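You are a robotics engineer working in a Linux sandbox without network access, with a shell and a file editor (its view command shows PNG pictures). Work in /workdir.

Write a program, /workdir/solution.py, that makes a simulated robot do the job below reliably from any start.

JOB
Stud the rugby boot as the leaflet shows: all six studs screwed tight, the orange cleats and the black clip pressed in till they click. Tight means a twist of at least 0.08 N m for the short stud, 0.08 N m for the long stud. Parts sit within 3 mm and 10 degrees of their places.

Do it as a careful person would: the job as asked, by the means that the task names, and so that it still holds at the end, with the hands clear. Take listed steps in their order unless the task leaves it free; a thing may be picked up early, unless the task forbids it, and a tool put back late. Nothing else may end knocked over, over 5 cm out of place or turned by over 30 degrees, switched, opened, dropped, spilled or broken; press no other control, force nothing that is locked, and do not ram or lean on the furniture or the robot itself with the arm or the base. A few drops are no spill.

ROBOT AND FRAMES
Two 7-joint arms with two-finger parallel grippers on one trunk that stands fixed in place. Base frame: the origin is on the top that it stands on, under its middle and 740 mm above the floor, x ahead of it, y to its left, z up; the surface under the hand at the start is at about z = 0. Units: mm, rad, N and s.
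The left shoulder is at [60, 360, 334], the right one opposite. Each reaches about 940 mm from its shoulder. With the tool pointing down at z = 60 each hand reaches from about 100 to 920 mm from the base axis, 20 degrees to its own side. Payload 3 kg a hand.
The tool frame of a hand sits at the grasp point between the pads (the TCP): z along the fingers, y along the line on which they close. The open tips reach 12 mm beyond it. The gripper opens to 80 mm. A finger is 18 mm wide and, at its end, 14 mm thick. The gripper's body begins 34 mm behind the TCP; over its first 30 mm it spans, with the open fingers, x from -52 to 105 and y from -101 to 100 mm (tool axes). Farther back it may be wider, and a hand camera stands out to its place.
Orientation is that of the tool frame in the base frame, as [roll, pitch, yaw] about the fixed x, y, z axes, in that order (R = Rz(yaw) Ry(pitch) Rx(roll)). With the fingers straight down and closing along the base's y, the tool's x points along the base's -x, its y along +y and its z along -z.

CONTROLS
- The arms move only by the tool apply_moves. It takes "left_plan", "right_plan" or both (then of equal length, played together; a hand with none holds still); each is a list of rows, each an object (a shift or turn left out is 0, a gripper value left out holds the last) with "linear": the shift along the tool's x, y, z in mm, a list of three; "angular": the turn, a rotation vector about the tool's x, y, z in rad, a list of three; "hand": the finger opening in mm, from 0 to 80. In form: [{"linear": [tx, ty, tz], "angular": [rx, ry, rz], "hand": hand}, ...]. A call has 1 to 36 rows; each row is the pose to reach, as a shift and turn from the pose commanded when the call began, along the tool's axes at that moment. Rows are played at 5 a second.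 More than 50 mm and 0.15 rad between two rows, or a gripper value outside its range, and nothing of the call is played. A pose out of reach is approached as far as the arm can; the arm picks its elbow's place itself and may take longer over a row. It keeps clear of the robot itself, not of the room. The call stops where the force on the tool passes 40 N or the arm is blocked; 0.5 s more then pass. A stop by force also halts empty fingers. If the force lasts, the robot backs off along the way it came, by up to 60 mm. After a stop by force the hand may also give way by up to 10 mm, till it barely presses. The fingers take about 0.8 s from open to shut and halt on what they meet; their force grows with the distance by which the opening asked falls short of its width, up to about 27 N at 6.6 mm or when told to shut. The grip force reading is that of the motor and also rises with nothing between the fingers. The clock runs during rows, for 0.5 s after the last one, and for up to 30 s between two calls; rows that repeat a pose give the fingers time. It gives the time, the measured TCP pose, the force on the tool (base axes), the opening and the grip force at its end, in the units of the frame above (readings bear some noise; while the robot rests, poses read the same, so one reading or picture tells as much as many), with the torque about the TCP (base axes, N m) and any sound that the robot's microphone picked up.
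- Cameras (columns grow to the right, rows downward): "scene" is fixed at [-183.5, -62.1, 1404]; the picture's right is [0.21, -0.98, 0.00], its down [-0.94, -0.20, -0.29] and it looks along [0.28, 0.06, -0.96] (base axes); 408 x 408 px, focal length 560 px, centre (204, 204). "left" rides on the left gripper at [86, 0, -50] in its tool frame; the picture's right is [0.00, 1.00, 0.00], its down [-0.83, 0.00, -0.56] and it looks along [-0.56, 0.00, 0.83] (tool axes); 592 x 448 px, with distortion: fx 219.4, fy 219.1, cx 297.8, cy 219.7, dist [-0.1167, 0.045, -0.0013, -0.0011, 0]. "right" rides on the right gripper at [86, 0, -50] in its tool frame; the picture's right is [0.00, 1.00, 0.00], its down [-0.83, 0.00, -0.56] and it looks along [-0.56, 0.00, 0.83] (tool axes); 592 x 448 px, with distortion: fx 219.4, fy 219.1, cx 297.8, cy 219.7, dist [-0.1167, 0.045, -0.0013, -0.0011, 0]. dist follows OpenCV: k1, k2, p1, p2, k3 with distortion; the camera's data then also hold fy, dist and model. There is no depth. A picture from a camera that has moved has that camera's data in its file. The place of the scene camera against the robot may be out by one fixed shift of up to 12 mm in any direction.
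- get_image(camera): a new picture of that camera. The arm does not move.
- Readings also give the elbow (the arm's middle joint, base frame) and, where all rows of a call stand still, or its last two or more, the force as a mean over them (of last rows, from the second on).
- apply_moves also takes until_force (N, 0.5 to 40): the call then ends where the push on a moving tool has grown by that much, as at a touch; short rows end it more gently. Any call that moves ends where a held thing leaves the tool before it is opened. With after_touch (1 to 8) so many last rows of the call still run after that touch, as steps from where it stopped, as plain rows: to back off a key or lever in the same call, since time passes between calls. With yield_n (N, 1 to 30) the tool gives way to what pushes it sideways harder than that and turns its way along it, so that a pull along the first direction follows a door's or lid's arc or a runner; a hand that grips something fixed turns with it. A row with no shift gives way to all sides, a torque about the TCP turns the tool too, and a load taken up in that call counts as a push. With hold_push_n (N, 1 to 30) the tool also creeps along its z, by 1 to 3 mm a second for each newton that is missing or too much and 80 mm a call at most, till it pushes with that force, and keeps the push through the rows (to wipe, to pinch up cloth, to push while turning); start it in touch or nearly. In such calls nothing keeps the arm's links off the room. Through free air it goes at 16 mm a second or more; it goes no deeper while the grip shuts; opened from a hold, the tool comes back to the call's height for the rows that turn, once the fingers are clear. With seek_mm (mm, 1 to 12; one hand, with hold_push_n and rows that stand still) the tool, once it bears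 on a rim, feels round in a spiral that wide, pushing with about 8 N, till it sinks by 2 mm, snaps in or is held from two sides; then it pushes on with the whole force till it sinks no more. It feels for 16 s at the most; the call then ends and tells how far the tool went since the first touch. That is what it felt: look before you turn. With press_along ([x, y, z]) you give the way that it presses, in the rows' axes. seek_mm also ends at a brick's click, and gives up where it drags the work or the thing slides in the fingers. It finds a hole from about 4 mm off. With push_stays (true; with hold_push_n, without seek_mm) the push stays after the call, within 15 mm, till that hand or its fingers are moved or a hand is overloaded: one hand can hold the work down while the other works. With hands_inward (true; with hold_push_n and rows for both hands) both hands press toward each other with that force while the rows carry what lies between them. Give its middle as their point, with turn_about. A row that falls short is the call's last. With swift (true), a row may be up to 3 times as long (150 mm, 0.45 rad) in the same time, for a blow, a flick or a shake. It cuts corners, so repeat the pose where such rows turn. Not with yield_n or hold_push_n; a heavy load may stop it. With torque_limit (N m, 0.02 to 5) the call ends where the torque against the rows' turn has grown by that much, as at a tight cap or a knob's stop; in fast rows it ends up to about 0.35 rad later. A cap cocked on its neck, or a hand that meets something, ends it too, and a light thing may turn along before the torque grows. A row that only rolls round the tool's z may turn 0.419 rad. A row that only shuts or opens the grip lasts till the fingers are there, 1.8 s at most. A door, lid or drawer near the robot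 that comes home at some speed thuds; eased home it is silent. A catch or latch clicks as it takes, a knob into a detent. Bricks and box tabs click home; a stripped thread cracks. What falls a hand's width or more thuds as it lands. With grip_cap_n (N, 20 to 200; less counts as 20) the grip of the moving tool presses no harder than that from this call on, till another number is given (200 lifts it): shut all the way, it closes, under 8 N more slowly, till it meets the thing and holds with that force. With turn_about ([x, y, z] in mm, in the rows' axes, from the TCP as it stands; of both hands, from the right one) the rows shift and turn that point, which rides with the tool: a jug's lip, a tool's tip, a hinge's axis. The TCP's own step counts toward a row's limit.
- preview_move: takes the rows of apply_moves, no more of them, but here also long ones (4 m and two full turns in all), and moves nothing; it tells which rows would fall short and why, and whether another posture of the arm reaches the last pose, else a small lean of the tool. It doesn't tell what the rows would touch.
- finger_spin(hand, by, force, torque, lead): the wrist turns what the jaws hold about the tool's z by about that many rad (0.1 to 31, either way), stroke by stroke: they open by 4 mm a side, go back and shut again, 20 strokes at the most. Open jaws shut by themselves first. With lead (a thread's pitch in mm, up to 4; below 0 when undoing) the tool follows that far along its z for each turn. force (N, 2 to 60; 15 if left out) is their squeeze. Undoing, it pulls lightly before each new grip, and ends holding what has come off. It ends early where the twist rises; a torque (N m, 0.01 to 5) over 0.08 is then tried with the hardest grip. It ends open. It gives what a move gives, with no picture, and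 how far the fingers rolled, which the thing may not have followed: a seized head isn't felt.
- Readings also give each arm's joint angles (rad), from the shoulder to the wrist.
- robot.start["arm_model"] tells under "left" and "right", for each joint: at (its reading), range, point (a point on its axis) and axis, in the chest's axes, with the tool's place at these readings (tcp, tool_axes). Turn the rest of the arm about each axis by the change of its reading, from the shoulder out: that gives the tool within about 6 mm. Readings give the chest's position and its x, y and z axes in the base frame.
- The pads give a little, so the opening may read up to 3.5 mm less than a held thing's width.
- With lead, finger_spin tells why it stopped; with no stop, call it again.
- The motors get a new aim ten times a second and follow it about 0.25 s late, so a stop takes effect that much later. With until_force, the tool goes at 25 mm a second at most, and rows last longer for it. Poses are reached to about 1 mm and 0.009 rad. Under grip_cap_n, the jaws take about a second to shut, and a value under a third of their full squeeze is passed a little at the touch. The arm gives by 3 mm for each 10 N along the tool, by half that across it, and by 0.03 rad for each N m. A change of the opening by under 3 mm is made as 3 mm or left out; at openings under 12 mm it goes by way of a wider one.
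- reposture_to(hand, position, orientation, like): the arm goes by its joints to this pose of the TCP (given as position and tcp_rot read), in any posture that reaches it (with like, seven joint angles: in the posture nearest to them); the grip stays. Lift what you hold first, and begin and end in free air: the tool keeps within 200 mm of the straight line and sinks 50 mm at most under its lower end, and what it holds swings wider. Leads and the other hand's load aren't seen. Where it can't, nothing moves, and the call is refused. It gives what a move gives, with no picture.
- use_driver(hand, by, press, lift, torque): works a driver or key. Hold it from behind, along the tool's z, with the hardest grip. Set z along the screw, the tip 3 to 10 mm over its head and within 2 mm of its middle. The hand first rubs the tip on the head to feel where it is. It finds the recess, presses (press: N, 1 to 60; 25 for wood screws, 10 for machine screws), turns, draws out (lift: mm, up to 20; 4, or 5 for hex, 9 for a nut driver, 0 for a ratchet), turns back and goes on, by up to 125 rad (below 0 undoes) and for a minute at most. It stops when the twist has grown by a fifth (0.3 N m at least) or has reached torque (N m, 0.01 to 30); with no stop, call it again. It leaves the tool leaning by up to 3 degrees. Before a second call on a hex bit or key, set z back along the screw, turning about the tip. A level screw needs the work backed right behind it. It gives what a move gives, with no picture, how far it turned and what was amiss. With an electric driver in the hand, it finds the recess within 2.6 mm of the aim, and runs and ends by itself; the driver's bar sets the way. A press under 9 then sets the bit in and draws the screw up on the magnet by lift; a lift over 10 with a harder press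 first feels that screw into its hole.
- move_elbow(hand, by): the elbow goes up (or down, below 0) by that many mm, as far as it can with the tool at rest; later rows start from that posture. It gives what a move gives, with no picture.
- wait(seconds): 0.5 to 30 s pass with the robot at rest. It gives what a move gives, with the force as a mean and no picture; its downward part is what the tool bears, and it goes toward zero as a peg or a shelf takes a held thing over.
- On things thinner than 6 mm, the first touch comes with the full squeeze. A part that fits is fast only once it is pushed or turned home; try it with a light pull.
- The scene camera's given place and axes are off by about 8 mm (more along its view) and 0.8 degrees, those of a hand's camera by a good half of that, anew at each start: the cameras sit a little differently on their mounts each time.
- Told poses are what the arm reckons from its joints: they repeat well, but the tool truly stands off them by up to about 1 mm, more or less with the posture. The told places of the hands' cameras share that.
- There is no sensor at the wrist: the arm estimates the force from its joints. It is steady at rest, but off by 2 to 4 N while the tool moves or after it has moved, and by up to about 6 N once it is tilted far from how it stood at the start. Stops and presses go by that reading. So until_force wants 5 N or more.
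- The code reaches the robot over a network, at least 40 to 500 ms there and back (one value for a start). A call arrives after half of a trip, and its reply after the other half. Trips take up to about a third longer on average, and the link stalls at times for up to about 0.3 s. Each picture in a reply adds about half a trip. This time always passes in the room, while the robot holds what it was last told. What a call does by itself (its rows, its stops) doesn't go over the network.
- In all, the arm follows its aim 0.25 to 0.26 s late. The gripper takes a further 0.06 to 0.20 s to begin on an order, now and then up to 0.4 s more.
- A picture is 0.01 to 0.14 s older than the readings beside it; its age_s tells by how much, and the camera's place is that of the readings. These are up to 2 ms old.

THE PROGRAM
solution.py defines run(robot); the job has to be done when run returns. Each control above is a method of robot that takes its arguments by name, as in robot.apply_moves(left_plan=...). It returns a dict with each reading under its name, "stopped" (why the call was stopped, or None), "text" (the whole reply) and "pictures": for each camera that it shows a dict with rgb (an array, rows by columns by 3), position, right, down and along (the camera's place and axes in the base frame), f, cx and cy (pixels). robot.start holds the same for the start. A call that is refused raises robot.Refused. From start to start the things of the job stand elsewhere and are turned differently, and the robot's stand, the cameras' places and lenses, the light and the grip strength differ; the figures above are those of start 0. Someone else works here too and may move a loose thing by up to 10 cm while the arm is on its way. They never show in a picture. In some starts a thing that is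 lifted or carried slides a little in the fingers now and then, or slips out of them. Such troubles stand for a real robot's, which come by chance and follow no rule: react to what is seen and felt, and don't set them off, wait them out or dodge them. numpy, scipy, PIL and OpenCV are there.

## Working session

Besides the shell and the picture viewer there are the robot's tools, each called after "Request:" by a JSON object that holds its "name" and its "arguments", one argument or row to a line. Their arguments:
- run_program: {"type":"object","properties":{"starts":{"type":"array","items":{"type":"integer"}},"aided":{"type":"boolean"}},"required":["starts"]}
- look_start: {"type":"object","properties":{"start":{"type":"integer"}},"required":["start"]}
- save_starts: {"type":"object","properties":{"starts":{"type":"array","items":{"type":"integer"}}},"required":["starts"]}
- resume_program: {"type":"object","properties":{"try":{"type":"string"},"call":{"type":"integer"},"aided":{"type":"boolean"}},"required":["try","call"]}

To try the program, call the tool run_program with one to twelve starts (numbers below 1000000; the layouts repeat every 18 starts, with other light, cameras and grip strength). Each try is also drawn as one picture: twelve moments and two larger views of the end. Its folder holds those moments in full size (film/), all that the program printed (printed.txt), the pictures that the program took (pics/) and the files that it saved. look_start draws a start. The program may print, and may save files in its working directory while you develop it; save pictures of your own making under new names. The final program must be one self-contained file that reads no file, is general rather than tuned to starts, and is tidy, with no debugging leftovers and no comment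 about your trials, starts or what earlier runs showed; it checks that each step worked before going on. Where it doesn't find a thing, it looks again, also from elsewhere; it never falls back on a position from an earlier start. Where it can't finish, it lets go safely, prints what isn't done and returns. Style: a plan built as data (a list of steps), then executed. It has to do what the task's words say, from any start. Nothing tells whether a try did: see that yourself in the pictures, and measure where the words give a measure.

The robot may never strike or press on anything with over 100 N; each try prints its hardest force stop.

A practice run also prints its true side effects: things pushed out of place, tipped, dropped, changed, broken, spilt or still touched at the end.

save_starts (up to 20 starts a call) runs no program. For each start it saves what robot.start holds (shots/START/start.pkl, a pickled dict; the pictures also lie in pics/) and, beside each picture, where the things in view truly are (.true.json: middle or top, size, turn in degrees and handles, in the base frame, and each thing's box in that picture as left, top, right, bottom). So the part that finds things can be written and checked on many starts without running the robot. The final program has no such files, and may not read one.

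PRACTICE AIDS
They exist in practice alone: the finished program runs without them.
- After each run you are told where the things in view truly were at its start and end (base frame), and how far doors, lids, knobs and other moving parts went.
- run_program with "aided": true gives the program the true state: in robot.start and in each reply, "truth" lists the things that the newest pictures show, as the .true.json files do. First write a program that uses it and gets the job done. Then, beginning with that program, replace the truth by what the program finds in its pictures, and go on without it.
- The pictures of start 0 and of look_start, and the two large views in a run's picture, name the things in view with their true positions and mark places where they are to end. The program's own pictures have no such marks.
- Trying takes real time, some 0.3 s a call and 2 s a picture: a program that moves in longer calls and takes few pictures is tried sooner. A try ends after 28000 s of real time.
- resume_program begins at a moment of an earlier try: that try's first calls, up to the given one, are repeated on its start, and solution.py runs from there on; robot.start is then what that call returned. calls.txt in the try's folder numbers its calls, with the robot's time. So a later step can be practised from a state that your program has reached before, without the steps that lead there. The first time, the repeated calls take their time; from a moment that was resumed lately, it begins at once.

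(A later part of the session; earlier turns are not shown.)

```bash
cd /workdir; python3 -c "
import json,pickle
for s in range(18):
    t=json.load(open(f'shots/{s}/pics/000_scene.true.json'))
    d=pickle.load(open(f'shots/{s}/start.pkl','rb'))
    print('---',s,d['left_position'],d['right_position'],d['chest position'],d['chest axes'][0], d['pictures']['scene']['position'], d['pictures']['scene']['f'])
    for x in t['things']:
        print('  ',x['name'],x['centre'],x['size'],x['yaw'],x['tilt'],x['foot_top_z'])
"
python3 -c "
import cv2,numpy as np
ims=[cv2.imread(f'/workdir/shots/{s}/pics/000_scene.png') for s in range(18)]
print([i.shape for i in ims])
for k in range(3):
    rows=[np.hstack([cv2.resize(ims[k*6+r*3+c],(612,612),interpolation=cv2.INTER_CUBIC) for c in range(3)]) for r in range(2)]
    cv2.imwrite(f'/workdir/m{k}.png',np.vstack(rows))
"
```

```text
--- 0 [583.0, 328.0, 394.1] [455.3, -168.2, 363.6] [-0.1, 0.2, 334.0] [1.0, -0.0002, 0.0] [-183.5  -62.1 1404. ] 560.5
   long stud [292.0, 281.0, 8.0] [18.0, 16.0, 27.0] -76.0 90 [0.0, 16.0]
   long stud [199.0, 110.0, 8.0] [18.0, 16.0, 27.0] -16.0 90 [0.0, 16.0]
   short stud [185.0, -90.0, 8.0] [18.0, 16.0, 22.0] -137.0 90 [0.0, 16.0]
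   short stud [157.0, 136.0, 8.0] [18.0, 16.0, 22.0] 166.0 90 [0.0, 16.0]
   short stud [387.0, 39.0, 8.0] [18.0, 16.0, 22.0] -41.0 90 [0.0, 16.0]
   short stud [378.0, 0.0, 8.0] [18.0, 16.0, 22.0] -38.0 90 [0.0, 16.0]
   grip cleat [120.0, 50.0, 6.0] [24.0, 12.0, 20.0] 172.0 95 [-1.0, 14.0]
   grip cleat [352.0, -148.0, 6.0] [24.0, 12.0, 20.0] 80.0 95 [-1.0, 14.0]
   grip cleat [328.0, 102.0, 6.0] [24.0, 12.0, 20.0] -109.0 95 [-1.0, 14.0]
   grip cleat [343.0, -101.0, 6.0] [24.0, 12.0, 20.0] 94.0 95 [-1.0, 14.0]
   shank clip [50.0, -191.0, 8.0] [54.0, 21.0, 15.0] 151.0 0 [0.0, 15.0]
   leaflet [521.0, -29.0, 133.0] [420.0, 193.0, 265.0] -91.0 0 [0.0, 265.0]
   rugby boot [256.0, -50.0, 79.0] [245.0, 87.0, 95.0] -90.0 0 [31.0, 127.0]
   parts bin [501.0, 395.0, 63.0] [150.0, 235.0, 125.0] -87.0 0 [0.0, 125.0]
   cleat holder [266.0, -290.0, 8.0] [92.0, 132.0, 16.0] -90.0 0 [0.0, 16.0]
--- 1 [497.2, 202.4, 378.8] [580.8, -324.6, 357.9] [-0.1, 0.1, 334.0] [1.0, 0.0, 0.0] [-136.6  132.4 1352.2] 560.5
   long stud [364.0, 65.0, 8.0] [18.0, 16.0, 27.0] -170.0 90 [0.0, 16.0]
   long stud [419.0, 65.0, 8.0] [18.0, 16.0, 27.0] 122.0 90 [0.0, 16.0]
   short stud [239.0, 213.0, 8.0] [18.0, 16.0, 22.0] 53.0 90 [0.0, 16.0]
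   short stud [311.0, 235.0, 8.0] [18.0, 16.0, 22.0] -146.0 90 [0.0, 16.0]
   short stud [181.0, 102.0, 8.0] [18.0, 16.0, 22.0] 59.0 90 [0.0, 16.0]
   short stud [437.0, -188.0, 8.0] [18.0, 16.0, 22.0] 73.0 90 [0.0, 16.0]
   grip cleat [139.0, -170.0, 6.0] [24.0, 12.0, 20.0] -45.0 95 [-1.0, 14.0]
   grip cleat [210.0, -184.0, 6.0] [24.0, 12.0, 20.0] 53.0 95 [-1.0, 14.0]
   grip cleat [383.0, -201.0, 6.0] [24.0, 12.0, 20.0] 147.0 95 [-1.0, 14.0]
   shank clip [411.0, -40.0, 8.0] [54.0, 21.0, 15.0] -97.0 0 [0.0, 15.0]
   leaflet [567.0, -104.0, 133.0] [420.0, 193.0, 265.0] -90.0 0 [0.0, 265.0]
   parts bin [551.0, 345.0, 63.0] [150.0, 235.0, 125.0] -87.0 0 [0.0, 125.0]
   stud holder [305.0, 147.0, 8.0] [84.0, 132.0, 16.0] -97.0 0 [0.0, 16.0]
   clipboard [551.0, -545.0, 9.0] [228.0, 320.0, 18.0] -176.0 0 [0.0, 18.0]
   cleat holder [316.0, -340.0, 8.0] [92.0, 132.0, 16.0] -90.0 0 [0.0, 16.0]
--- 2 [470.7, 219.3, 409.5] [633.7, -191.2, 423.7] [0.1, 0.1, 334.0] [1.0, 0.0, 0.0] [ -68.9 1123.1  641. ] 560.5
   long stud [237.0, 224.0, 8.0] [18.0, 16.0, 27.0] -15.0 90 [0.0, 16.0]
   long stud [443.0, -47.0, 8.0] [18.0, 16.0, 27.0] 145.0 90 [0.0, 16.0]
   short stud [330.0, 101.0, 8.0] [18.0, 16.0, 22.0] 135.0 90 [0.0, 16.0]
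   short stud [264.0, 8.0, 8.0] [18.0, 16.0, 22.0] -19.0 90 [0.0, 16.0]
   short stud [498.0, 129.0, 8.0] [18.0, 16.0, 22.0] -99.0 90 [0.0, 16.0]
   short stud [457.0, 132.0, 8.0] [18.0, 16.0, 22.0] 140.0 90 [0.0, 16.0]
   grip cleat [475.0, -94.0, 6.0] [24.0, 12.0, 20.0] -83.0 95 [-1.0, 14.0]
   grip cleat [284.0, -55.0, 6.0] [24.0, 12.0, 20.0] 40.0 95 [-1.0, 14.0]
   grip cleat [190.0, -147.0, 6.0] [24.0, 12.0, 20.0] 159.0 95 [-1.0, 14.0]
   grip cleat [240.0, 68.0, 6.0] [24.0, 12.0, 20.0] -98.0 95 [-1.0, 14.0]
   shank clip [464.0, 55.0, 8.0] [54.0, 21.0, 15.0] -173.0 0 [0.0, 15.0]
   leaflet [623.0, -50.0, 133.0] [420.0, 193.0, 265.0] -90.0 0 [0.0, 265.0]
   stud holder [366.0, 185.0, 8.0] [84.0, 132.0, 16.0] -90.0 0 [0.0, 16.0]
   rugby boot [356.0, -50.0, 79.0] [245.0, 87.0, 95.0] -90.0 0 [31.0, 127.0]
   parts bin [601.0, 395.0, 63.0] [150.0, 235.0, 125.0] -87.0 0 [0.0, 125.0]
--- 3 [517.1, 273.5, 382.1] [583.3, -249.3, 362.2] [0.1, 0.1, 334.1] [1.0, 0.0, 0.0] [ 19.5 848.8 421.3] 405.8
   long stud [426.0, 345.0, 8.0] [18.0, 16.0, 27.0] 61.0 90 [0.0, 16.0]
   long stud [263.0, 373.0, 8.0] [18.0, 16.0, 27.0] 133.0 90 [0.0, 16.0]
   short stud [475.0, 56.0, 8.0] [18.0, 16.0, 22.0] -81.0 90 [0.0, 16.0]
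   short stud [250.0, 184.0, 8.0] [18.0, 16.0, 22.0] -133.0 90 [0.0, 16.0]
   short stud [268.0, 23.0, 8.0] [18.0, 16.0, 22.0] -178.0 90 [0.0, 16.0]
   short stud [493.0, 188.0, 8.0] [18.0, 16.0, 22.0] -83.0 90 [0.0, 16.0]
   grip cleat [212.0, 60.0, 6.0] [24.0, 12.0, 20.0] 152.0 95 [-1.0, 14.0]
   grip cleat [229.0, -62.0, 6.0] [24.0, 12.0, 20.0] -152.0 95 [-1.0, 14.0]
   grip cleat [410.0, -297.0, 6.0] [24.0, 12.0, 20.0] 153.0 95 [-1.0, 14.0]
   grip cleat [485.0, -127.0, 6.0] [24.0, 12.0, 20.0] 171.0 95 [-1.0, 14.0]
   shank clip [472.0, 1.0, 8.0] [54.0, 21.0, 15.0] -158.0 0 [0.0, 15.0]
   leaflet [623.0, 50.0, 133.0] [420.0, 193.0, 265.0] -90.0 0 [0.0, 265.0]
   clipboard [601.0, -395.0, 9.0] [228.0, 320.0, 18.0] -176.0 0 [0.0, 18.0]
   rugby boot [356.0, 50.0, 79.0] [245.0, 87.0, 95.0] -90.0 0 [31.0, 127.0]
   parts bin [601.0, 495.0, 63.0] [150.0, 235.0, 125.0] -87.0 0 [0.0, 125.0]
   cleat holder [366.0, -190.0, 8.0] [92.0, 132.0, 16.0] -90.0 0 [0.0, 16.0]
--- 4 [559.4, 239.3, 384.0] [587.0, -278.5, 395.5] [0.0, -0.1, 333.9] [1.0, 0.0, 0.0] [ 96.  817.5 519. ] 507.9
   long stud [269.0, 46.0, 8.0] [18.0, 16.0, 27.0] 121.0 90 [0.0, 16.0]
   long stud [245.0, -13.0, 8.0] [18.0, 16.0, 27.0] 58.0 90 [0.0, 16.0]
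   short stud [278.0, 239.0, 8.0] [18.0, 16.0, 22.0] -116.0 90 [0.0, 16.0]
   short stud [474.0, 89.0, 8.0] [18.0, 16.0, 22.0] -94.0 90 [0.0, 16.0]
   short stud [440.0, 12.0, 8.0] [18.0, 16.0, 22.0] -123.0 90 [0.0, 16.0]
   short stud [387.0, 306.0, 8.0] [18.0, 16.0, 22.0] -27.0 90 [0.0, 16.0]
   grip cleat [477.0, -216.0, 6.0] [24.0, 12.0, 20.0] -136.0 95 [-1.0, 14.0]
   grip cleat [266.0, -201.0, 6.0] [24.0, 12.0, 20.0] 52.0 95 [-1.0, 14.0]
   grip cleat [449.0, -39.0, 6.0] [24.0, 12.0, 20.0] -142.0 95 [-1.0, 14.0]
   grip cleat [174.0, -70.0, 6.0] [24.0, 12.0, 20.0] 149.0 95 [-1.0, 14.0]
   shank clip [237.0, -86.0, 8.0] [54.0, 21.0, 15.0] 30.0 0 [0.0, 15.0]
   parts bin [601.0, 395.0, 63.0] [150.0, 235.0, 125.0] -87.0 0 [0.0, 125.0]
   leaflet [619.0, -25.0, 133.0] [420.0, 193.0, 265.0] -91.0 0 [0.0, 265.0]
   stud holder [366.0, 185.0, 8.0] [84.0, 132.0, 16.0] -90.0 0 [0.0, 16.0]
   cleat holder [366.0, -290.0, 8.0] [92.0, 132.0, 16.0] -90.0 0 [0.0, 16.0]
--- 5 [408.6, 533.3, 395.4] [539.4, 52.6, 345.5] [-0.0, -0.1, 334.0] [1.0, 0.0, 0.0] [ 4.8000e+01 -4.0000e-01  1.0306e+03] 511.2
   long stud [264.0, 409.0, 8.0] [18.0, 16.0, 27.0] 158.0 90 [0.0, 16.0]
   long stud [278.0, 247.0, 8.0] [18.0, 16.0, 27.0] 59.0 90 [0.0, 16.0]
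   short stud [227.0, 194.0, 8.0] [18.0, 16.0, 22.0] 130.0 90 [0.0, 16.0]
   short stud [467.0, 402.0, 8.0] [18.0, 16.0, 22.0] -49.0 90 [0.0, 16.0]
   short stud [356.0, 304.0, 8.0] [18.0, 16.0, 22.0] -107.0 90 [0.0, 16.0]
   short stud [442.0, 48.0, 8.0] [18.0, 16.0, 22.0] -14.0 90 [0.0, 16.0]
   grip cleat [439.0, 247.0, 6.0] [24.0, 12.0, 20.0] 10.0 95 [-1.0, 14.0]
   grip cleat [214.0, 90.0, 6.0] [24.0, 12.0, 20.0] -63.0 95 [-1.0, 14.0]
   grip cleat [318.0, -20.0, 6.0] [24.0, 12.0, 20.0] -54.0 95 [-1.0, 14.0]
   grip cleat [450.0, -20.0, 6.0] [24.0, 12.0, 20.0] -31.0 95 [-1.0, 14.0]
   shank clip [121.0, -148.0, 8.0] [54.0, 21.0, 15.0] -132.0 0 [0.0, 15.0]
   leaflet [600.0, 116.0, 133.0] [420.0, 193.0, 265.0] -95.0 0 [0.0, 265.0]
   rugby boot [356.0, 150.0, 79.0] [245.0, 87.0, 95.0] -90.0 0 [31.0, 127.0]
   cleat holder [366.0, -90.0, 8.0] [92.0, 132.0, 16.0] -90.0 0 [0.0, 16.0]
   parts bin [601.0, 595.0, 63.0] [150.0, 235.0, 125.0] -87.0 0 [0.0, 125.0]
   stud holder [366.0, 385.0, 8.0] [84.0, 132.0, 16.0] -90.0 0 [0.0, 16.0]
--- 6 [579.2, 320.8, 374.4] [610.0, -201.8, 428.9] [-0.2, 0.0, 333.9] [1.0, 0.0, 0.0] [  72.5   62.4 1102.2] 417.6
   long stud [222.0, 165.0, 8.0] [18.0, 16.0, 27.0] -158.0 90 [0.0, 16.0]
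   long stud [446.0, -15.0, 8.0] [18.0, 16.0, 27.0] -70.0 90 [0.0, 16.0]
   short stud [246.0, -27.0, 8.0] [18.0, 16.0, 22.0] -168.0 90 [0.0, 16.0]
   short stud [494.0, 133.0, 8.0] [18.0, 16.0, 22.0] -146.0 90 [0.0, 16.0]
   short stud [407.0, 407.0, 8.0] [18.0, 16.0, 22.0] -109.0 90 [0.0, 16.0]
   short stud [434.0, 57.0, 8.0] [18.0, 16.0, 22.0] 151.0 90 [0.0, 16.0]
   grip cleat [170.0, -134.0, 6.0] [24.0, 12.0, 20.0] 132.0 95 [-1.0, 14.0]
   grip cleat [473.0, -103.0, 6.0] [24.0, 12.0, 20.0] 65.0 95 [-1.0, 14.0]
   grip cleat [343.0, -307.0, 6.0] [24.0, 12.0, 20.0] 22.0 95 [-1.0, 14.0]
   grip cleat [335.0, -110.0, 6.0] [24.0, 12.0, 20.0] 165.0 95 [-1.0, 14.0]
   shank clip [416.0, -73.0, 7.0] [54.0, 21.0, 15.0] 87.0 31 [-5.0, 19.0]
   parts bin [601.0, 495.0, 63.0] [150.0, 235.0, 125.0] -87.0 0 [0.0, 125.0]
   leaflet [623.0, 50.0, 133.0] [420.0, 193.0, 265.0] -90.0 0 [0.0, 265.0]
   stud holder [366.0, 285.0, 8.0] [84.0, 132.0, 16.0] -90.0 0 [0.0, 16.0]
   rugby boot [356.0, 50.0, 79.0] [245.0, 87.0, 95.0] -90.0 0 [31.0, 127.0]
--- 7 [352.7, 540.6, 405.6] [582.0, 25.7, 405.9] [0.1, 0.2, 334.1] [1.0, 0.0, 0.0] [  80.7  129.7 1066.9] 402.6
   long stud [397.0, 448.0, 8.0] [18.0, 16.0, 27.0] -157.0 90 [0.0, 16.0]
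   long stud [266.0, 232.0, 8.0] [18.0, 16.0, 27.0] -133.0 90 [0.0, 16.0]
   short stud [287.0, 462.0, 8.0] [18.0, 16.0, 22.0] -127.0 90 [0.0, 16.0]
   short stud [455.0, 221.0, 8.0] [18.0, 16.0, 22.0] -73.0 90 [0.0, 16.0]
   short stud [393.0, 328.0, 8.0] [18.0, 16.0, 22.0] -79.0 90 [0.0, 16.0]
   short stud [312.0, 307.0, 8.0] [18.0, 16.0, 22.0] 70.0 90 [0.0, 16.0]
   grip cleat [314.0, 226.0, 18.0] [24.0, 12.0, 20.0] -121.0 95 [11.0, 26.0]
   grip cleat [253.0, -85.0, 6.0] [24.0, 12.0, 20.0] 147.0 95 [-1.0, 14.0]
   grip cleat [403.0, -207.0, 6.0] [24.0, 12.0, 20.0] 78.0 95 [-1.0, 14.0]
   grip cleat [438.0, 104.0, 6.0] [24.0, 12.0, 20.0] -16.0 95 [-1.0, 14.0]
   shank clip [158.0, -125.0, 8.0] [54.0, 21.0, 15.0] 168.0 0 [0.0, 15.0]
   leaflet [605.0, 124.0, 133.0] [420.0, 193.0, 265.0] -90.0 0 [0.0, 265.0]
   rugby boot [356.0, 150.0, 79.0] [245.0, 87.0, 95.0] -90.0 0 [31.0, 127.0]
   stud holder [366.0, 385.0, 8.0] [84.0, 132.0, 16.0] -90.0 0 [0.0, 16.0]
   parts bin [601.0, 595.0, 63.0] [150.0, 235.0, 125.0] -87.0 0 [0.0, 125.0]
--- 8 [473.9, 104.2, 379.1] [564.3, -392.3, 429.0] [-0.2, 0.1, 333.9] [1.0, 0.0, 0.0] [  25.5 -116.2 1130.3] 408.4
   long stud [182.0, -85.0, 8.0] [18.0, 16.0, 27.0] 36.0 90 [0.0, 16.0]
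   long stud [389.0, 174.0, 8.0] [18.0, 16.0, 27.0] -23.0 90 [0.0, 16.0]
   short stud [209.0, 288.0, 8.0] [18.0, 16.0, 22.0] -43.0 90 [0.0, 16.0]
   short stud [187.0, 201.0, 8.0] [18.0, 16.0, 22.0] -35.0 90 [0.0, 16.0]
   short stud [214.0, -6.0, 8.0] [18.0, 16.0, 22.0] -35.0 90 [0.0, 16.0]
   short stud [246.0, 143.0, 8.0] [18.0, 16.0, 22.0] 178.0 90 [0.0, 16.0]
   grip cleat [178.0, -144.0, 6.0] [24.0, 12.0, 20.0] 147.0 95 [-1.0, 14.0]
   grip cleat [420.0, -151.0, 6.0] [24.0, 12.0, 20.0] 156.0 95 [-1.0, 14.0]
   grip cleat [393.0, -105.0, 6.0] [24.0, 12.0, 20.0] -170.0 95 [-1.0, 14.0]
   grip cleat [402.0, 11.0, 6.0] [24.0, 12.0, 20.0] 35.0 95 [-1.0, 14.0]
   shank clip [376.0, -391.0, 8.0] [54.0, 21.0, 15.0] 12.0 0 [0.0, 15.0]
   leaflet [573.0, 0.0, 133.0] [420.0, 193.0, 265.0] -90.0 0 [0.0, 265.0]
   rugby boot [306.0, 0.0, 79.0] [245.0, 87.0, 95.0] -90.0 0 [31.0, 127.0]
   stud holder [316.0, 235.0, 8.0] [84.0, 132.0, 16.0] -90.0 0 [0.0, 16.0]
   clipboard [551.0, -445.0, 9.0] [228.0, 320.0, 18.0] -176.0 0 [0.0, 18.0]
--- 9 [455.6, 249.0, 366.0] [571.3, -179.1, 398.5] [-0.1, -0.0, 334.1] [1.0, 0.0, 0.0] [  16.1   87.  1086.6] 407.3
   long stud [391.0, 340.0, 8.0] [18.0, 16.0, 27.0] 118.0 90 [0.0, 16.0]
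   long stud [223.0, 323.0, 8.0] [18.0, 16.0, 27.0] 102.0 90 [0.0, 16.0]
   short stud [389.0, 7.0, 8.0] [18.0, 16.0, 22.0] 5.0 90 [0.0, 16.0]
   short stud [183.0, 51.0, 8.0] [18.0, 16.0, 22.0] 171.0 90 [0.0, 16.0]
   short stud [455.0, 259.0, 8.0] [18.0, 16.0, 22.0] 33.0 90 [0.0, 16.0]
   short stud [222.0, 151.0, 8.0] [18.0, 16.0, 22.0] 153.0 90 [0.0, 16.0]
   grip cleat [390.0, -50.0, 6.0] [24.0, 12.0, 20.0] -164.0 95 [-1.0, 14.0]
   grip cleat [441.0, -116.0, 6.0] [24.0, 12.0, 20.0] 41.0 95 [-1.0, 14.0]
   grip cleat [119.0, -217.0, 6.0] [24.0, 12.0, 20.0] 96.0 95 [-1.0, 14.0]
   grip cleat [194.0, -91.0, 6.0] [24.0, 12.0, 20.0] -102.0 95 [-1.0, 14.0]
   shank clip [179.0, -14.0, 8.0] [54.0, 21.0, 15.0] -16.0 0 [0.0, 15.0]
   leaflet [573.0, 0.0, 133.0] [420.0, 193.0, 265.0] -90.0 0 [0.0, 265.0]
   stud holder [316.0, 235.0, 8.0] [84.0, 132.0, 16.0] -90.0 0 [0.0, 16.0]
   parts bin [551.0, 445.0, 63.0] [150.0, 235.0, 125.0] -87.0 0 [0.0, 125.0]
   rugby boot [306.0, 0.0, 79.0] [245.0, 87.0, 95.0] -90.0 0 [31.0, 127.0]
--- 10 [423.9, 520.9, 373.5] [555.3, 69.3, 328.5] [-0.1, 0.0, 334.1] [1.0, -0.0002, 0.0] [  92.5  166.6 1054.7] 481.0
   long stud [253.0, 276.0, 8.0] [18.0, 16.0, 27.0] -16.0 90 [0.0, 16.0]
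   long stud [237.0, 323.0, 8.0] [18.0, 16.0, 27.0] -71.0 90 [0.0, 16.0]
   short stud [410.0, 456.0, 8.0] [18.0, 16.0, 22.0] -46.0 90 [0.0, 16.0]
   short stud [501.0, 309.0, 8.0] [18.0, 16.0, 22.0] 119.0 90 [0.0, 16.0]
   short stud [393.0, 313.0, 8.0] [18.0, 16.0, 22.0] 150.0 90 [0.0, 16.0]
   short stud [460.0, 44.0, 8.0] [18.0, 16.0, 22.0] -137.0 90 [0.0, 16.0]
   grip cleat [447.0, 260.0, 6.0] [24.0, 12.0, 20.0] -127.0 95 [-1.0, 14.0]
   grip cleat [181.0, -172.0, 6.0] [24.0, 12.0, 20.0] 101.0 95 [-1.0, 14.0]
   grip cleat [205.0, 68.0, 6.0] [24.0, 12.0, 20.0] 155.0 95 [-1.0, 14.0]
   grip cleat [193.0, -16.0, 6.0] [24.0, 12.0, 20.0] -72.0 95 [-1.0, 14.0]
   shank clip [181.0, 124.0, 8.0] [54.0, 21.0, 15.0] 51.0 0 [0.0, 15.0]
   leaflet [623.0, 150.0, 133.0] [420.0, 193.0, 265.0] -90.0 0 [0.0, 265.0]
   rugby boot [356.0, 150.0, 79.0] [245.0, 87.0, 95.0] -90.0 0 [31.0, 127.0]
   parts bin [601.0, 595.0, 63.0] [150.0, 235.0, 125.0] -87.0 0 [0.0, 125.0]
   stud holder [349.0, 367.0, 8.0] [84.0, 132.0, 16.0] -82.0 0 [0.0, 16.0]
   cleat holder [366.0, -90.0, 8.0] [92.0, 132.0, 16.0] -90.0 0 [0.0, 16.0]
--- 11 [520.9, 268.3, 381.7] [630.8, -169.3, 401.3] [-0.0, -0.0, 334.1] [1.0, 0.0, 0.0] [  83.4  103.4 1055.4] 416.9
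   long stud [222.0, -22.0, 8.0] [18.0, 16.0, 27.0] 0.0 90 [0.0, 16.0]
   long stud [266.0, 233.0, 8.0] [18.0, 16.0, 27.0] -95.0 90 [0.0, 16.0]
   short stud [498.0, 276.0, 8.0] [18.0, 16.0, 22.0] -166.0 90 [0.0, 16.0]
   short stud [439.0, 2.0, 8.0] [18.0, 16.0, 22.0] 47.0 90 [0.0, 16.0]
   short stud [284.0, 164.0, 8.0] [18.0, 16.0, 22.0] -98.0 90 [0.0, 16.0]
   short stud [474.0, 87.0, 8.0] [18.0, 16.0, 22.0] 176.0 90 [0.0, 16.0]
   grip cleat [157.0, -131.0, 6.0] [24.0, 12.0, 20.0] -146.0 95 [-1.0, 14.0]
   grip cleat [382.0, -299.0, 6.0] [24.0, 12.0, 20.0] -110.0 95 [-1.0, 14.0]
   grip cleat [275.0, -64.0, 6.0] [24.0, 12.0, 20.0] -7.0 95 [-1.0, 14.0]
   grip cleat [488.0, -41.0, 6.0] [24.0, 12.0, 20.0] -29.0 95 [-1.0, 14.0]
   shank clip [153.0, -55.0, 8.0] [54.0, 21.0, 15.0] -23.0 0 [0.0, 15.0]
   leaflet [623.0, 50.0, 133.0] [420.0, 193.0, 265.0] -90.0 0 [0.0, 265.0]
   rugby boot [356.0, 50.0, 79.0] [245.0, 87.0, 95.0] -90.0 0 [31.0, 127.0]
   stud holder [366.0, 285.0, 8.0] [84.0, 132.0, 16.0] -90.0 0 [0.0, 16.0]
   parts bin [601.0, 495.0, 63.0] [150.0, 235.0, 125.0] -87.0 0 [0.0, 125.0]
--- 12 [574.6, 317.7, 350.7] [640.4, -271.1, 392.2] [0.1, 0.0, 334.0] [1.0, -0.0002, 0.0] [  80.6   11.4 1092.9] 494.9
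   long stud [438.0, -64.0, 8.0] [18.0, 16.0, 27.0] 46.0 90 [0.0, 16.0]
   long stud [306.0, 359.0, 8.0] [18.0, 16.0, 27.0] 7.0 90 [0.0, 16.0]
   short stud [244.0, 125.0, 8.0] [18.0, 16.0, 22.0] -70.0 90 [0.0, 16.0]
   short stud [246.0, 191.0, 8.0] [18.0, 16.0, 22.0] -105.0 90 [0.0, 16.0]
   short stud [367.0, 393.0, 8.0] [18.0, 16.0, 22.0] 78.0 90 [0.0, 16.0]
   short stud [427.0, 142.0, 8.0] [18.0, 16.0, 22.0] -153.0 90 [0.0, 16.0]
   grip cleat [407.0, -222.0, 6.0] [24.0, 12.0, 20.0] -116.0 95 [-1.0, 14.0]
   grip cleat [399.0, -143.0, 6.0] [24.0, 12.0, 20.0] 5.0 95 [-1.0, 14.0]
   grip cleat [284.0, 26.0, 6.0] [24.0, 12.0, 20.0] -145.0 95 [-1.0, 14.0]
   grip cleat [360.0, -328.0, 6.0] [24.0, 12.0, 20.0] -95.0 95 [-1.0, 14.0]
   shank clip [222.0, -83.0, 7.0] [54.0, 21.0, 15.0] -114.0 31 [-5.0, 19.0]
   parts bin [601.0, 495.0, 63.0] [150.0, 235.0, 125.0] -87.0 0 [0.0, 125.0]
   stud holder [366.0, 285.0, 8.0] [84.0, 132.0, 16.0] -90.0 0 [0.0, 16.0]
   leaflet [615.0, 18.0, 133.0] [420.0, 193.0, 265.0] -88.0 0 [0.0, 265.0]
   clipboard [601.0, -395.0, 9.0] [228.0, 320.0, 18.0] -176.0 0 [0.0, 18.0]
   rugby boot [356.0, 50.0, 79.0] [245.0, 87.0, 95.0] -90.0 0 [31.0, 127.0]
--- 13 [556.1, 373.5, 381.8] [577.8, -239.0, 421.1] [0.0, -0.1, 334.0] [1.0, 0.0, 0.0] [  73.8 -172.8 1045.9] 418.4
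   long stud [264.0, 3.0, 8.0] [18.0, 16.0, 27.0] -179.0 90 [0.0, 16.0]
   long stud [436.0, 41.0, 8.0] [18.0, 16.0, 27.0] 150.0 90 [0.0, 16.0]
   short stud [259.0, 146.0, 8.0] [18.0, 16.0, 22.0] 123.0 90 [0.0, 16.0]
   short stud [447.0, 138.0, 8.0] [18.0, 16.0, 22.0] -169.0 90 [0.0, 16.0]
   short stud [222.0, 290.0, 8.0] [18.0, 16.0, 22.0] -73.0 90 [0.0, 16.0]
   short stud [465.0, 363.0, 8.0] [18.0, 16.0, 22.0] 39.0 90 [0.0, 16.0]
   grip cleat [480.0, -71.0, 6.0] [24.0, 12.0, 20.0] -1.0 95 [-1.0, 14.0]
   grip cleat [218.0, -175.0, 6.0] [24.0, 12.0, 20.0] -59.0 95 [-1.0, 14.0]
   grip cleat [291.0, -257.0, 6.0] [24.0, 12.0, 20.0] 157.0 95 [-1.0, 14.0]
   grip cleat [509.0, -195.0, 6.0] [24.0, 12.0, 20.0] -167.0 95 [-1.0, 14.0]
   shank clip [489.0, 68.0, 8.0] [54.0, 21.0, 15.0] -117.0 0 [0.0, 15.0]
   parts bin [601.0, 495.0, 63.0] [150.0, 235.0, 125.0] -87.0 0 [0.0, 125.0]
   leaflet [623.0, 50.0, 133.0] [420.0, 193.0, 265.0] -90.0 0 [0.0, 265.0]
--- 14 [598.4, 329.0, 428.3] [531.5, -104.9, 389.8] [-0.0, 0.1, 334.0] [1.0, 0.0, 0.0] [ 81.6 813.  536.9] 477.2
   long stud [500.0, 91.0, 8.0] [18.0, 16.0, 27.0] 131.0 90 [0.0, 16.0]
   long stud [381.0, 119.0, 8.0] [18.0, 16.0, 27.0] -3.0 90 [0.0, 16.0]
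   short stud [425.0, 306.0, 8.0] [18.0, 16.0, 22.0] 76.0 90 [0.0, 16.0]
   short stud [234.0, 220.0, 8.0] [18.0, 16.0, 22.0] -166.0 90 [0.0, 16.0]
   short stud [324.0, 302.0, 8.0] [18.0, 16.0, 22.0] 158.0 90 [0.0, 16.0]
   short stud [286.0, 264.0, 8.0] [18.0, 16.0, 22.0] -93.0 90 [0.0, 16.0]
   grip cleat [447.0, -32.0, 6.0] [24.0, 12.0, 20.0] -14.0 95 [-1.0, 14.0]
   grip cleat [479.0, -111.0, 6.0] [24.0, 12.0, 20.0] -96.0 95 [-1.0, 14.0]
   grip cleat [299.0, -21.0, 6.0] [24.0, 12.0, 20.0] -130.0 95 [-1.0, 14.0]
   grip cleat [484.0, -280.0, 6.0] [24.0, 12.0, 20.0] -29.0 95 [-1.0, 14.0]
   shank clip [257.0, -190.0, 8.0] [54.0, 21.0, 15.0] 172.0 0 [0.0, 15.0]
   leaflet [623.0, -50.0, 133.0] [420.0, 193.0, 265.0] -90.0 0 [0.0, 265.0]
   rugby boot [356.0, -50.0, 79.0] [245.0, 87.0, 95.0] -90.0 0 [31.0, 127.0]
   parts bin [601.0, 395.0, 63.0] [150.0, 235.0, 125.0] -87.0 0 [0.0, 125.0]
--- 15 [459.5, 154.8, 389.0] [493.3, -156.4, 350.4] [-0.2, 0.1, 334.2] [1.0, 0.0, 0.0] [-192.9  162.  1353.4] 560.5
   long stud [158.0, 5.0, 8.0] [18.0, 16.0, 27.0] 155.0 90 [0.0, 16.0]
   long stud [391.0, 111.0, 8.0] [18.0, 16.0, 27.0] -112.0 90 [0.0, 16.0]
   short stud [231.0, 317.0, 8.0] [18.0, 16.0, 22.0] 55.0 90 [0.0, 16.0]
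   short stud [181.0, 247.0, 8.0] [18.0, 16.0, 22.0] 130.0 90 [0.0, 16.0]
   short stud [272.0, 151.0, 8.0] [18.0, 16.0, 22.0] 41.0 90 [0.0, 16.0]
   short stud [378.0, 190.0, 8.0] [18.0, 16.0, 22.0] 60.0 90 [0.0, 16.0]
   grip cleat [141.0, -138.0, 6.0] [24.0, 12.0, 20.0] -70.0 95 [-1.0, 14.0]
   grip cleat [323.0, -157.0, 6.0] [24.0, 12.0, 20.0] -25.0 95 [-1.0, 14.0]
   grip cleat [311.0, -357.0, 6.0] [24.0, 12.0, 20.0] -17.0 95 [-1.0, 14.0]
   grip cleat [143.0, -82.0, 6.0] [24.0, 12.0, 20.0] -19.0 95 [-1.0, 14.0]
   shank clip [355.0, 27.0, 8.0] [54.0, 21.0, 15.0] 143.0 0 [0.0, 15.0]
   leaflet [520.0, 6.0, 133.0] [420.0, 193.0, 265.0] -90.0 0 [0.0, 265.0]
   rugby boot [256.0, 0.0, 79.0] [245.0, 87.0, 95.0] -90.0 0 [31.0, 127.0]
   cleat holder [266.0, -240.0, 8.0] [92.0, 132.0, 16.0] -90.0 0 [0.0, 16.0]
   stud holder [266.0, 235.0, 8.0] [84.0, 132.0, 16.0] -90.0 0 [0.0, 16.0]
--- 16 [550.8, 397.2, 362.0] [565.9, -95.0, 372.9] [0.2, -0.2, 333.9] [1.0, 0.0, 0.0] [ 39.6 680.6 813. ] 507.5
   long stud [225.0, 115.0, 8.0] [18.0, 16.0, 27.0] 162.0 90 [0.0, 16.0]
   long stud [274.0, 290.0, 8.0] [18.0, 16.0, 27.0] 177.0 90 [0.0, 16.0]
   short stud [266.0, -9.0, 8.0] [18.0, 16.0, 22.0] -121.0 90 [0.0, 16.0]
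   short stud [407.0, 406.0, 8.0] [18.0, 16.0, 22.0] -117.0 90 [0.0, 16.0]
   short stud [482.0, 238.0, 8.0] [18.0, 16.0, 22.0] -20.0 90 [0.0, 16.0]
   short stud [298.0, 198.0, 8.0] [18.0, 16.0, 22.0] 95.0 90 [0.0, 16.0]
   grip cleat [426.0, 92.0, 6.0] [24.0, 12.0, 20.0] 59.0 95 [-1.0, 14.0]
   grip cleat [259.0, -182.0, 6.0] [24.0, 12.0, 20.0] -15.0 95 [-1.0, 14.0]
   grip cleat [287.0, 109.0, 6.0] [24.0, 12.0, 20.0] -75.0 95 [-1.0, 14.0]
   grip cleat [472.0, -77.0, 6.0] [24.0, 12.0, 20.0] 28.0 95 [-1.0, 14.0]
   shank clip [196.0, -26.0, 8.0] [54.0, 21.0, 15.0] 171.0 0 [0.0, 15.0]
   leaflet [616.0, 51.0, 133.0] [420.0, 193.0, 265.0] -91.0 0 [0.0, 265.0]
   parts bin [601.0, 495.0, 63.0] [150.0, 235.0, 125.0] -87.0 0 [0.0, 125.0]
   rugby boot [356.0, 50.0, 79.0] [245.0, 87.0, 95.0] -90.0 0 [31.0, 127.0]
   stud holder [366.0, 285.0, 8.0] [84.0, 132.0, 16.0] -90.0 0 [0.0, 16.0]
   cleat holder [366.0, -190.0, 8.0] [92.0, 132.0, 16.0] -90.0 0 [0.0, 16.0]
--- 17 [570.1, 294.6, 392.5] [498.9, -196.8, 330.2] [-0.1, 0.1, 334.0] [1.0, 0.0, 0.0] [ -58.1   89.4 1021.4] 524.9
   long stud [469.0, 93.0, 8.0] [18.0, 16.0, 27.0] -147.0 90 [0.0, 16.0]
   long stud [277.0, 333.0, 8.0] [18.0, 16.0, 27.0] 30.0 90 [0.0, 16.0]
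   short stud [427.0, 194.0, 9.0] [18.0, 16.0, 22.0] -54.0 41 [-7.0, 26.0]
   short stud [228.0, 244.0, 8.0] [18.0, 16.0, 22.0] 146.0 90 [0.0, 16.0]
   short stud [220.0, 29.0, 8.0] [18.0, 16.0, 22.0] 148.0 90 [0.0, 16.0]
   short stud [435.0, 317.0, 8.0] [18.0, 16.0, 22.0] -38.0 90 [0.0, 16.0]
   grip cleat [179.0, -126.0, 6.0] [24.0, 12.0, 20.0] 10.0 95 [-1.0, 14.0]
   grip cleat [215.0, 78.0, 6.0] [24.0, 12.0, 20.0] 2.0 95 [-1.0, 14.0]
   grip cleat [271.0, 78.0, 6.0] [24.0, 12.0, 20.0] 177.0 95 [-1.0, 14.0]
   grip cleat [270.0, -26.0, 6.0] [24.0, 12.0, 20.0] 145.0 95 [-1.0, 14.0]
   shank clip [451.0, -187.0, 8.0] [54.0, 21.0, 15.0] -41.0 0 [0.0, 15.0]
   leaflet [604.0, -7.0, 133.0] [420.0, 193.0, 265.0] -88.0 0 [0.0, 265.0]
   rugby boot [356.0, 0.0, 79.0] [245.0, 87.0, 95.0] -90.0 0 [31.0, 127.0]
   cleat holder [366.0, -240.0, 8.0] [92.0, 132.0, 16.0] -90.0 0 [0.0, 16.0]
   parts bin [601.0, 445.0, 63.0] [150.0, 235.0, 125.0] -87.0 0 [0.0, 125.0]
   clipboard [601.0, -445.0, 9.0] [228.0, 320.0, 18.0] -176.0 0 [0.0, 18.0]
[(408, 408, 3), (408, 408, 3), (408, 408, 3), (408, 408, 3), (408, 408, 3), (408, 408, 3), (408, 408, 3), (408, 408, 3), (408, 408, 3), (408, 408, 3), (408, 408, 3), (408, 408, 3), (408, 408, 3), (408, 408, 3), (408, 408, 3), (408, 408, 3), (408, 408, 3), (408, 408, 3)]
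```

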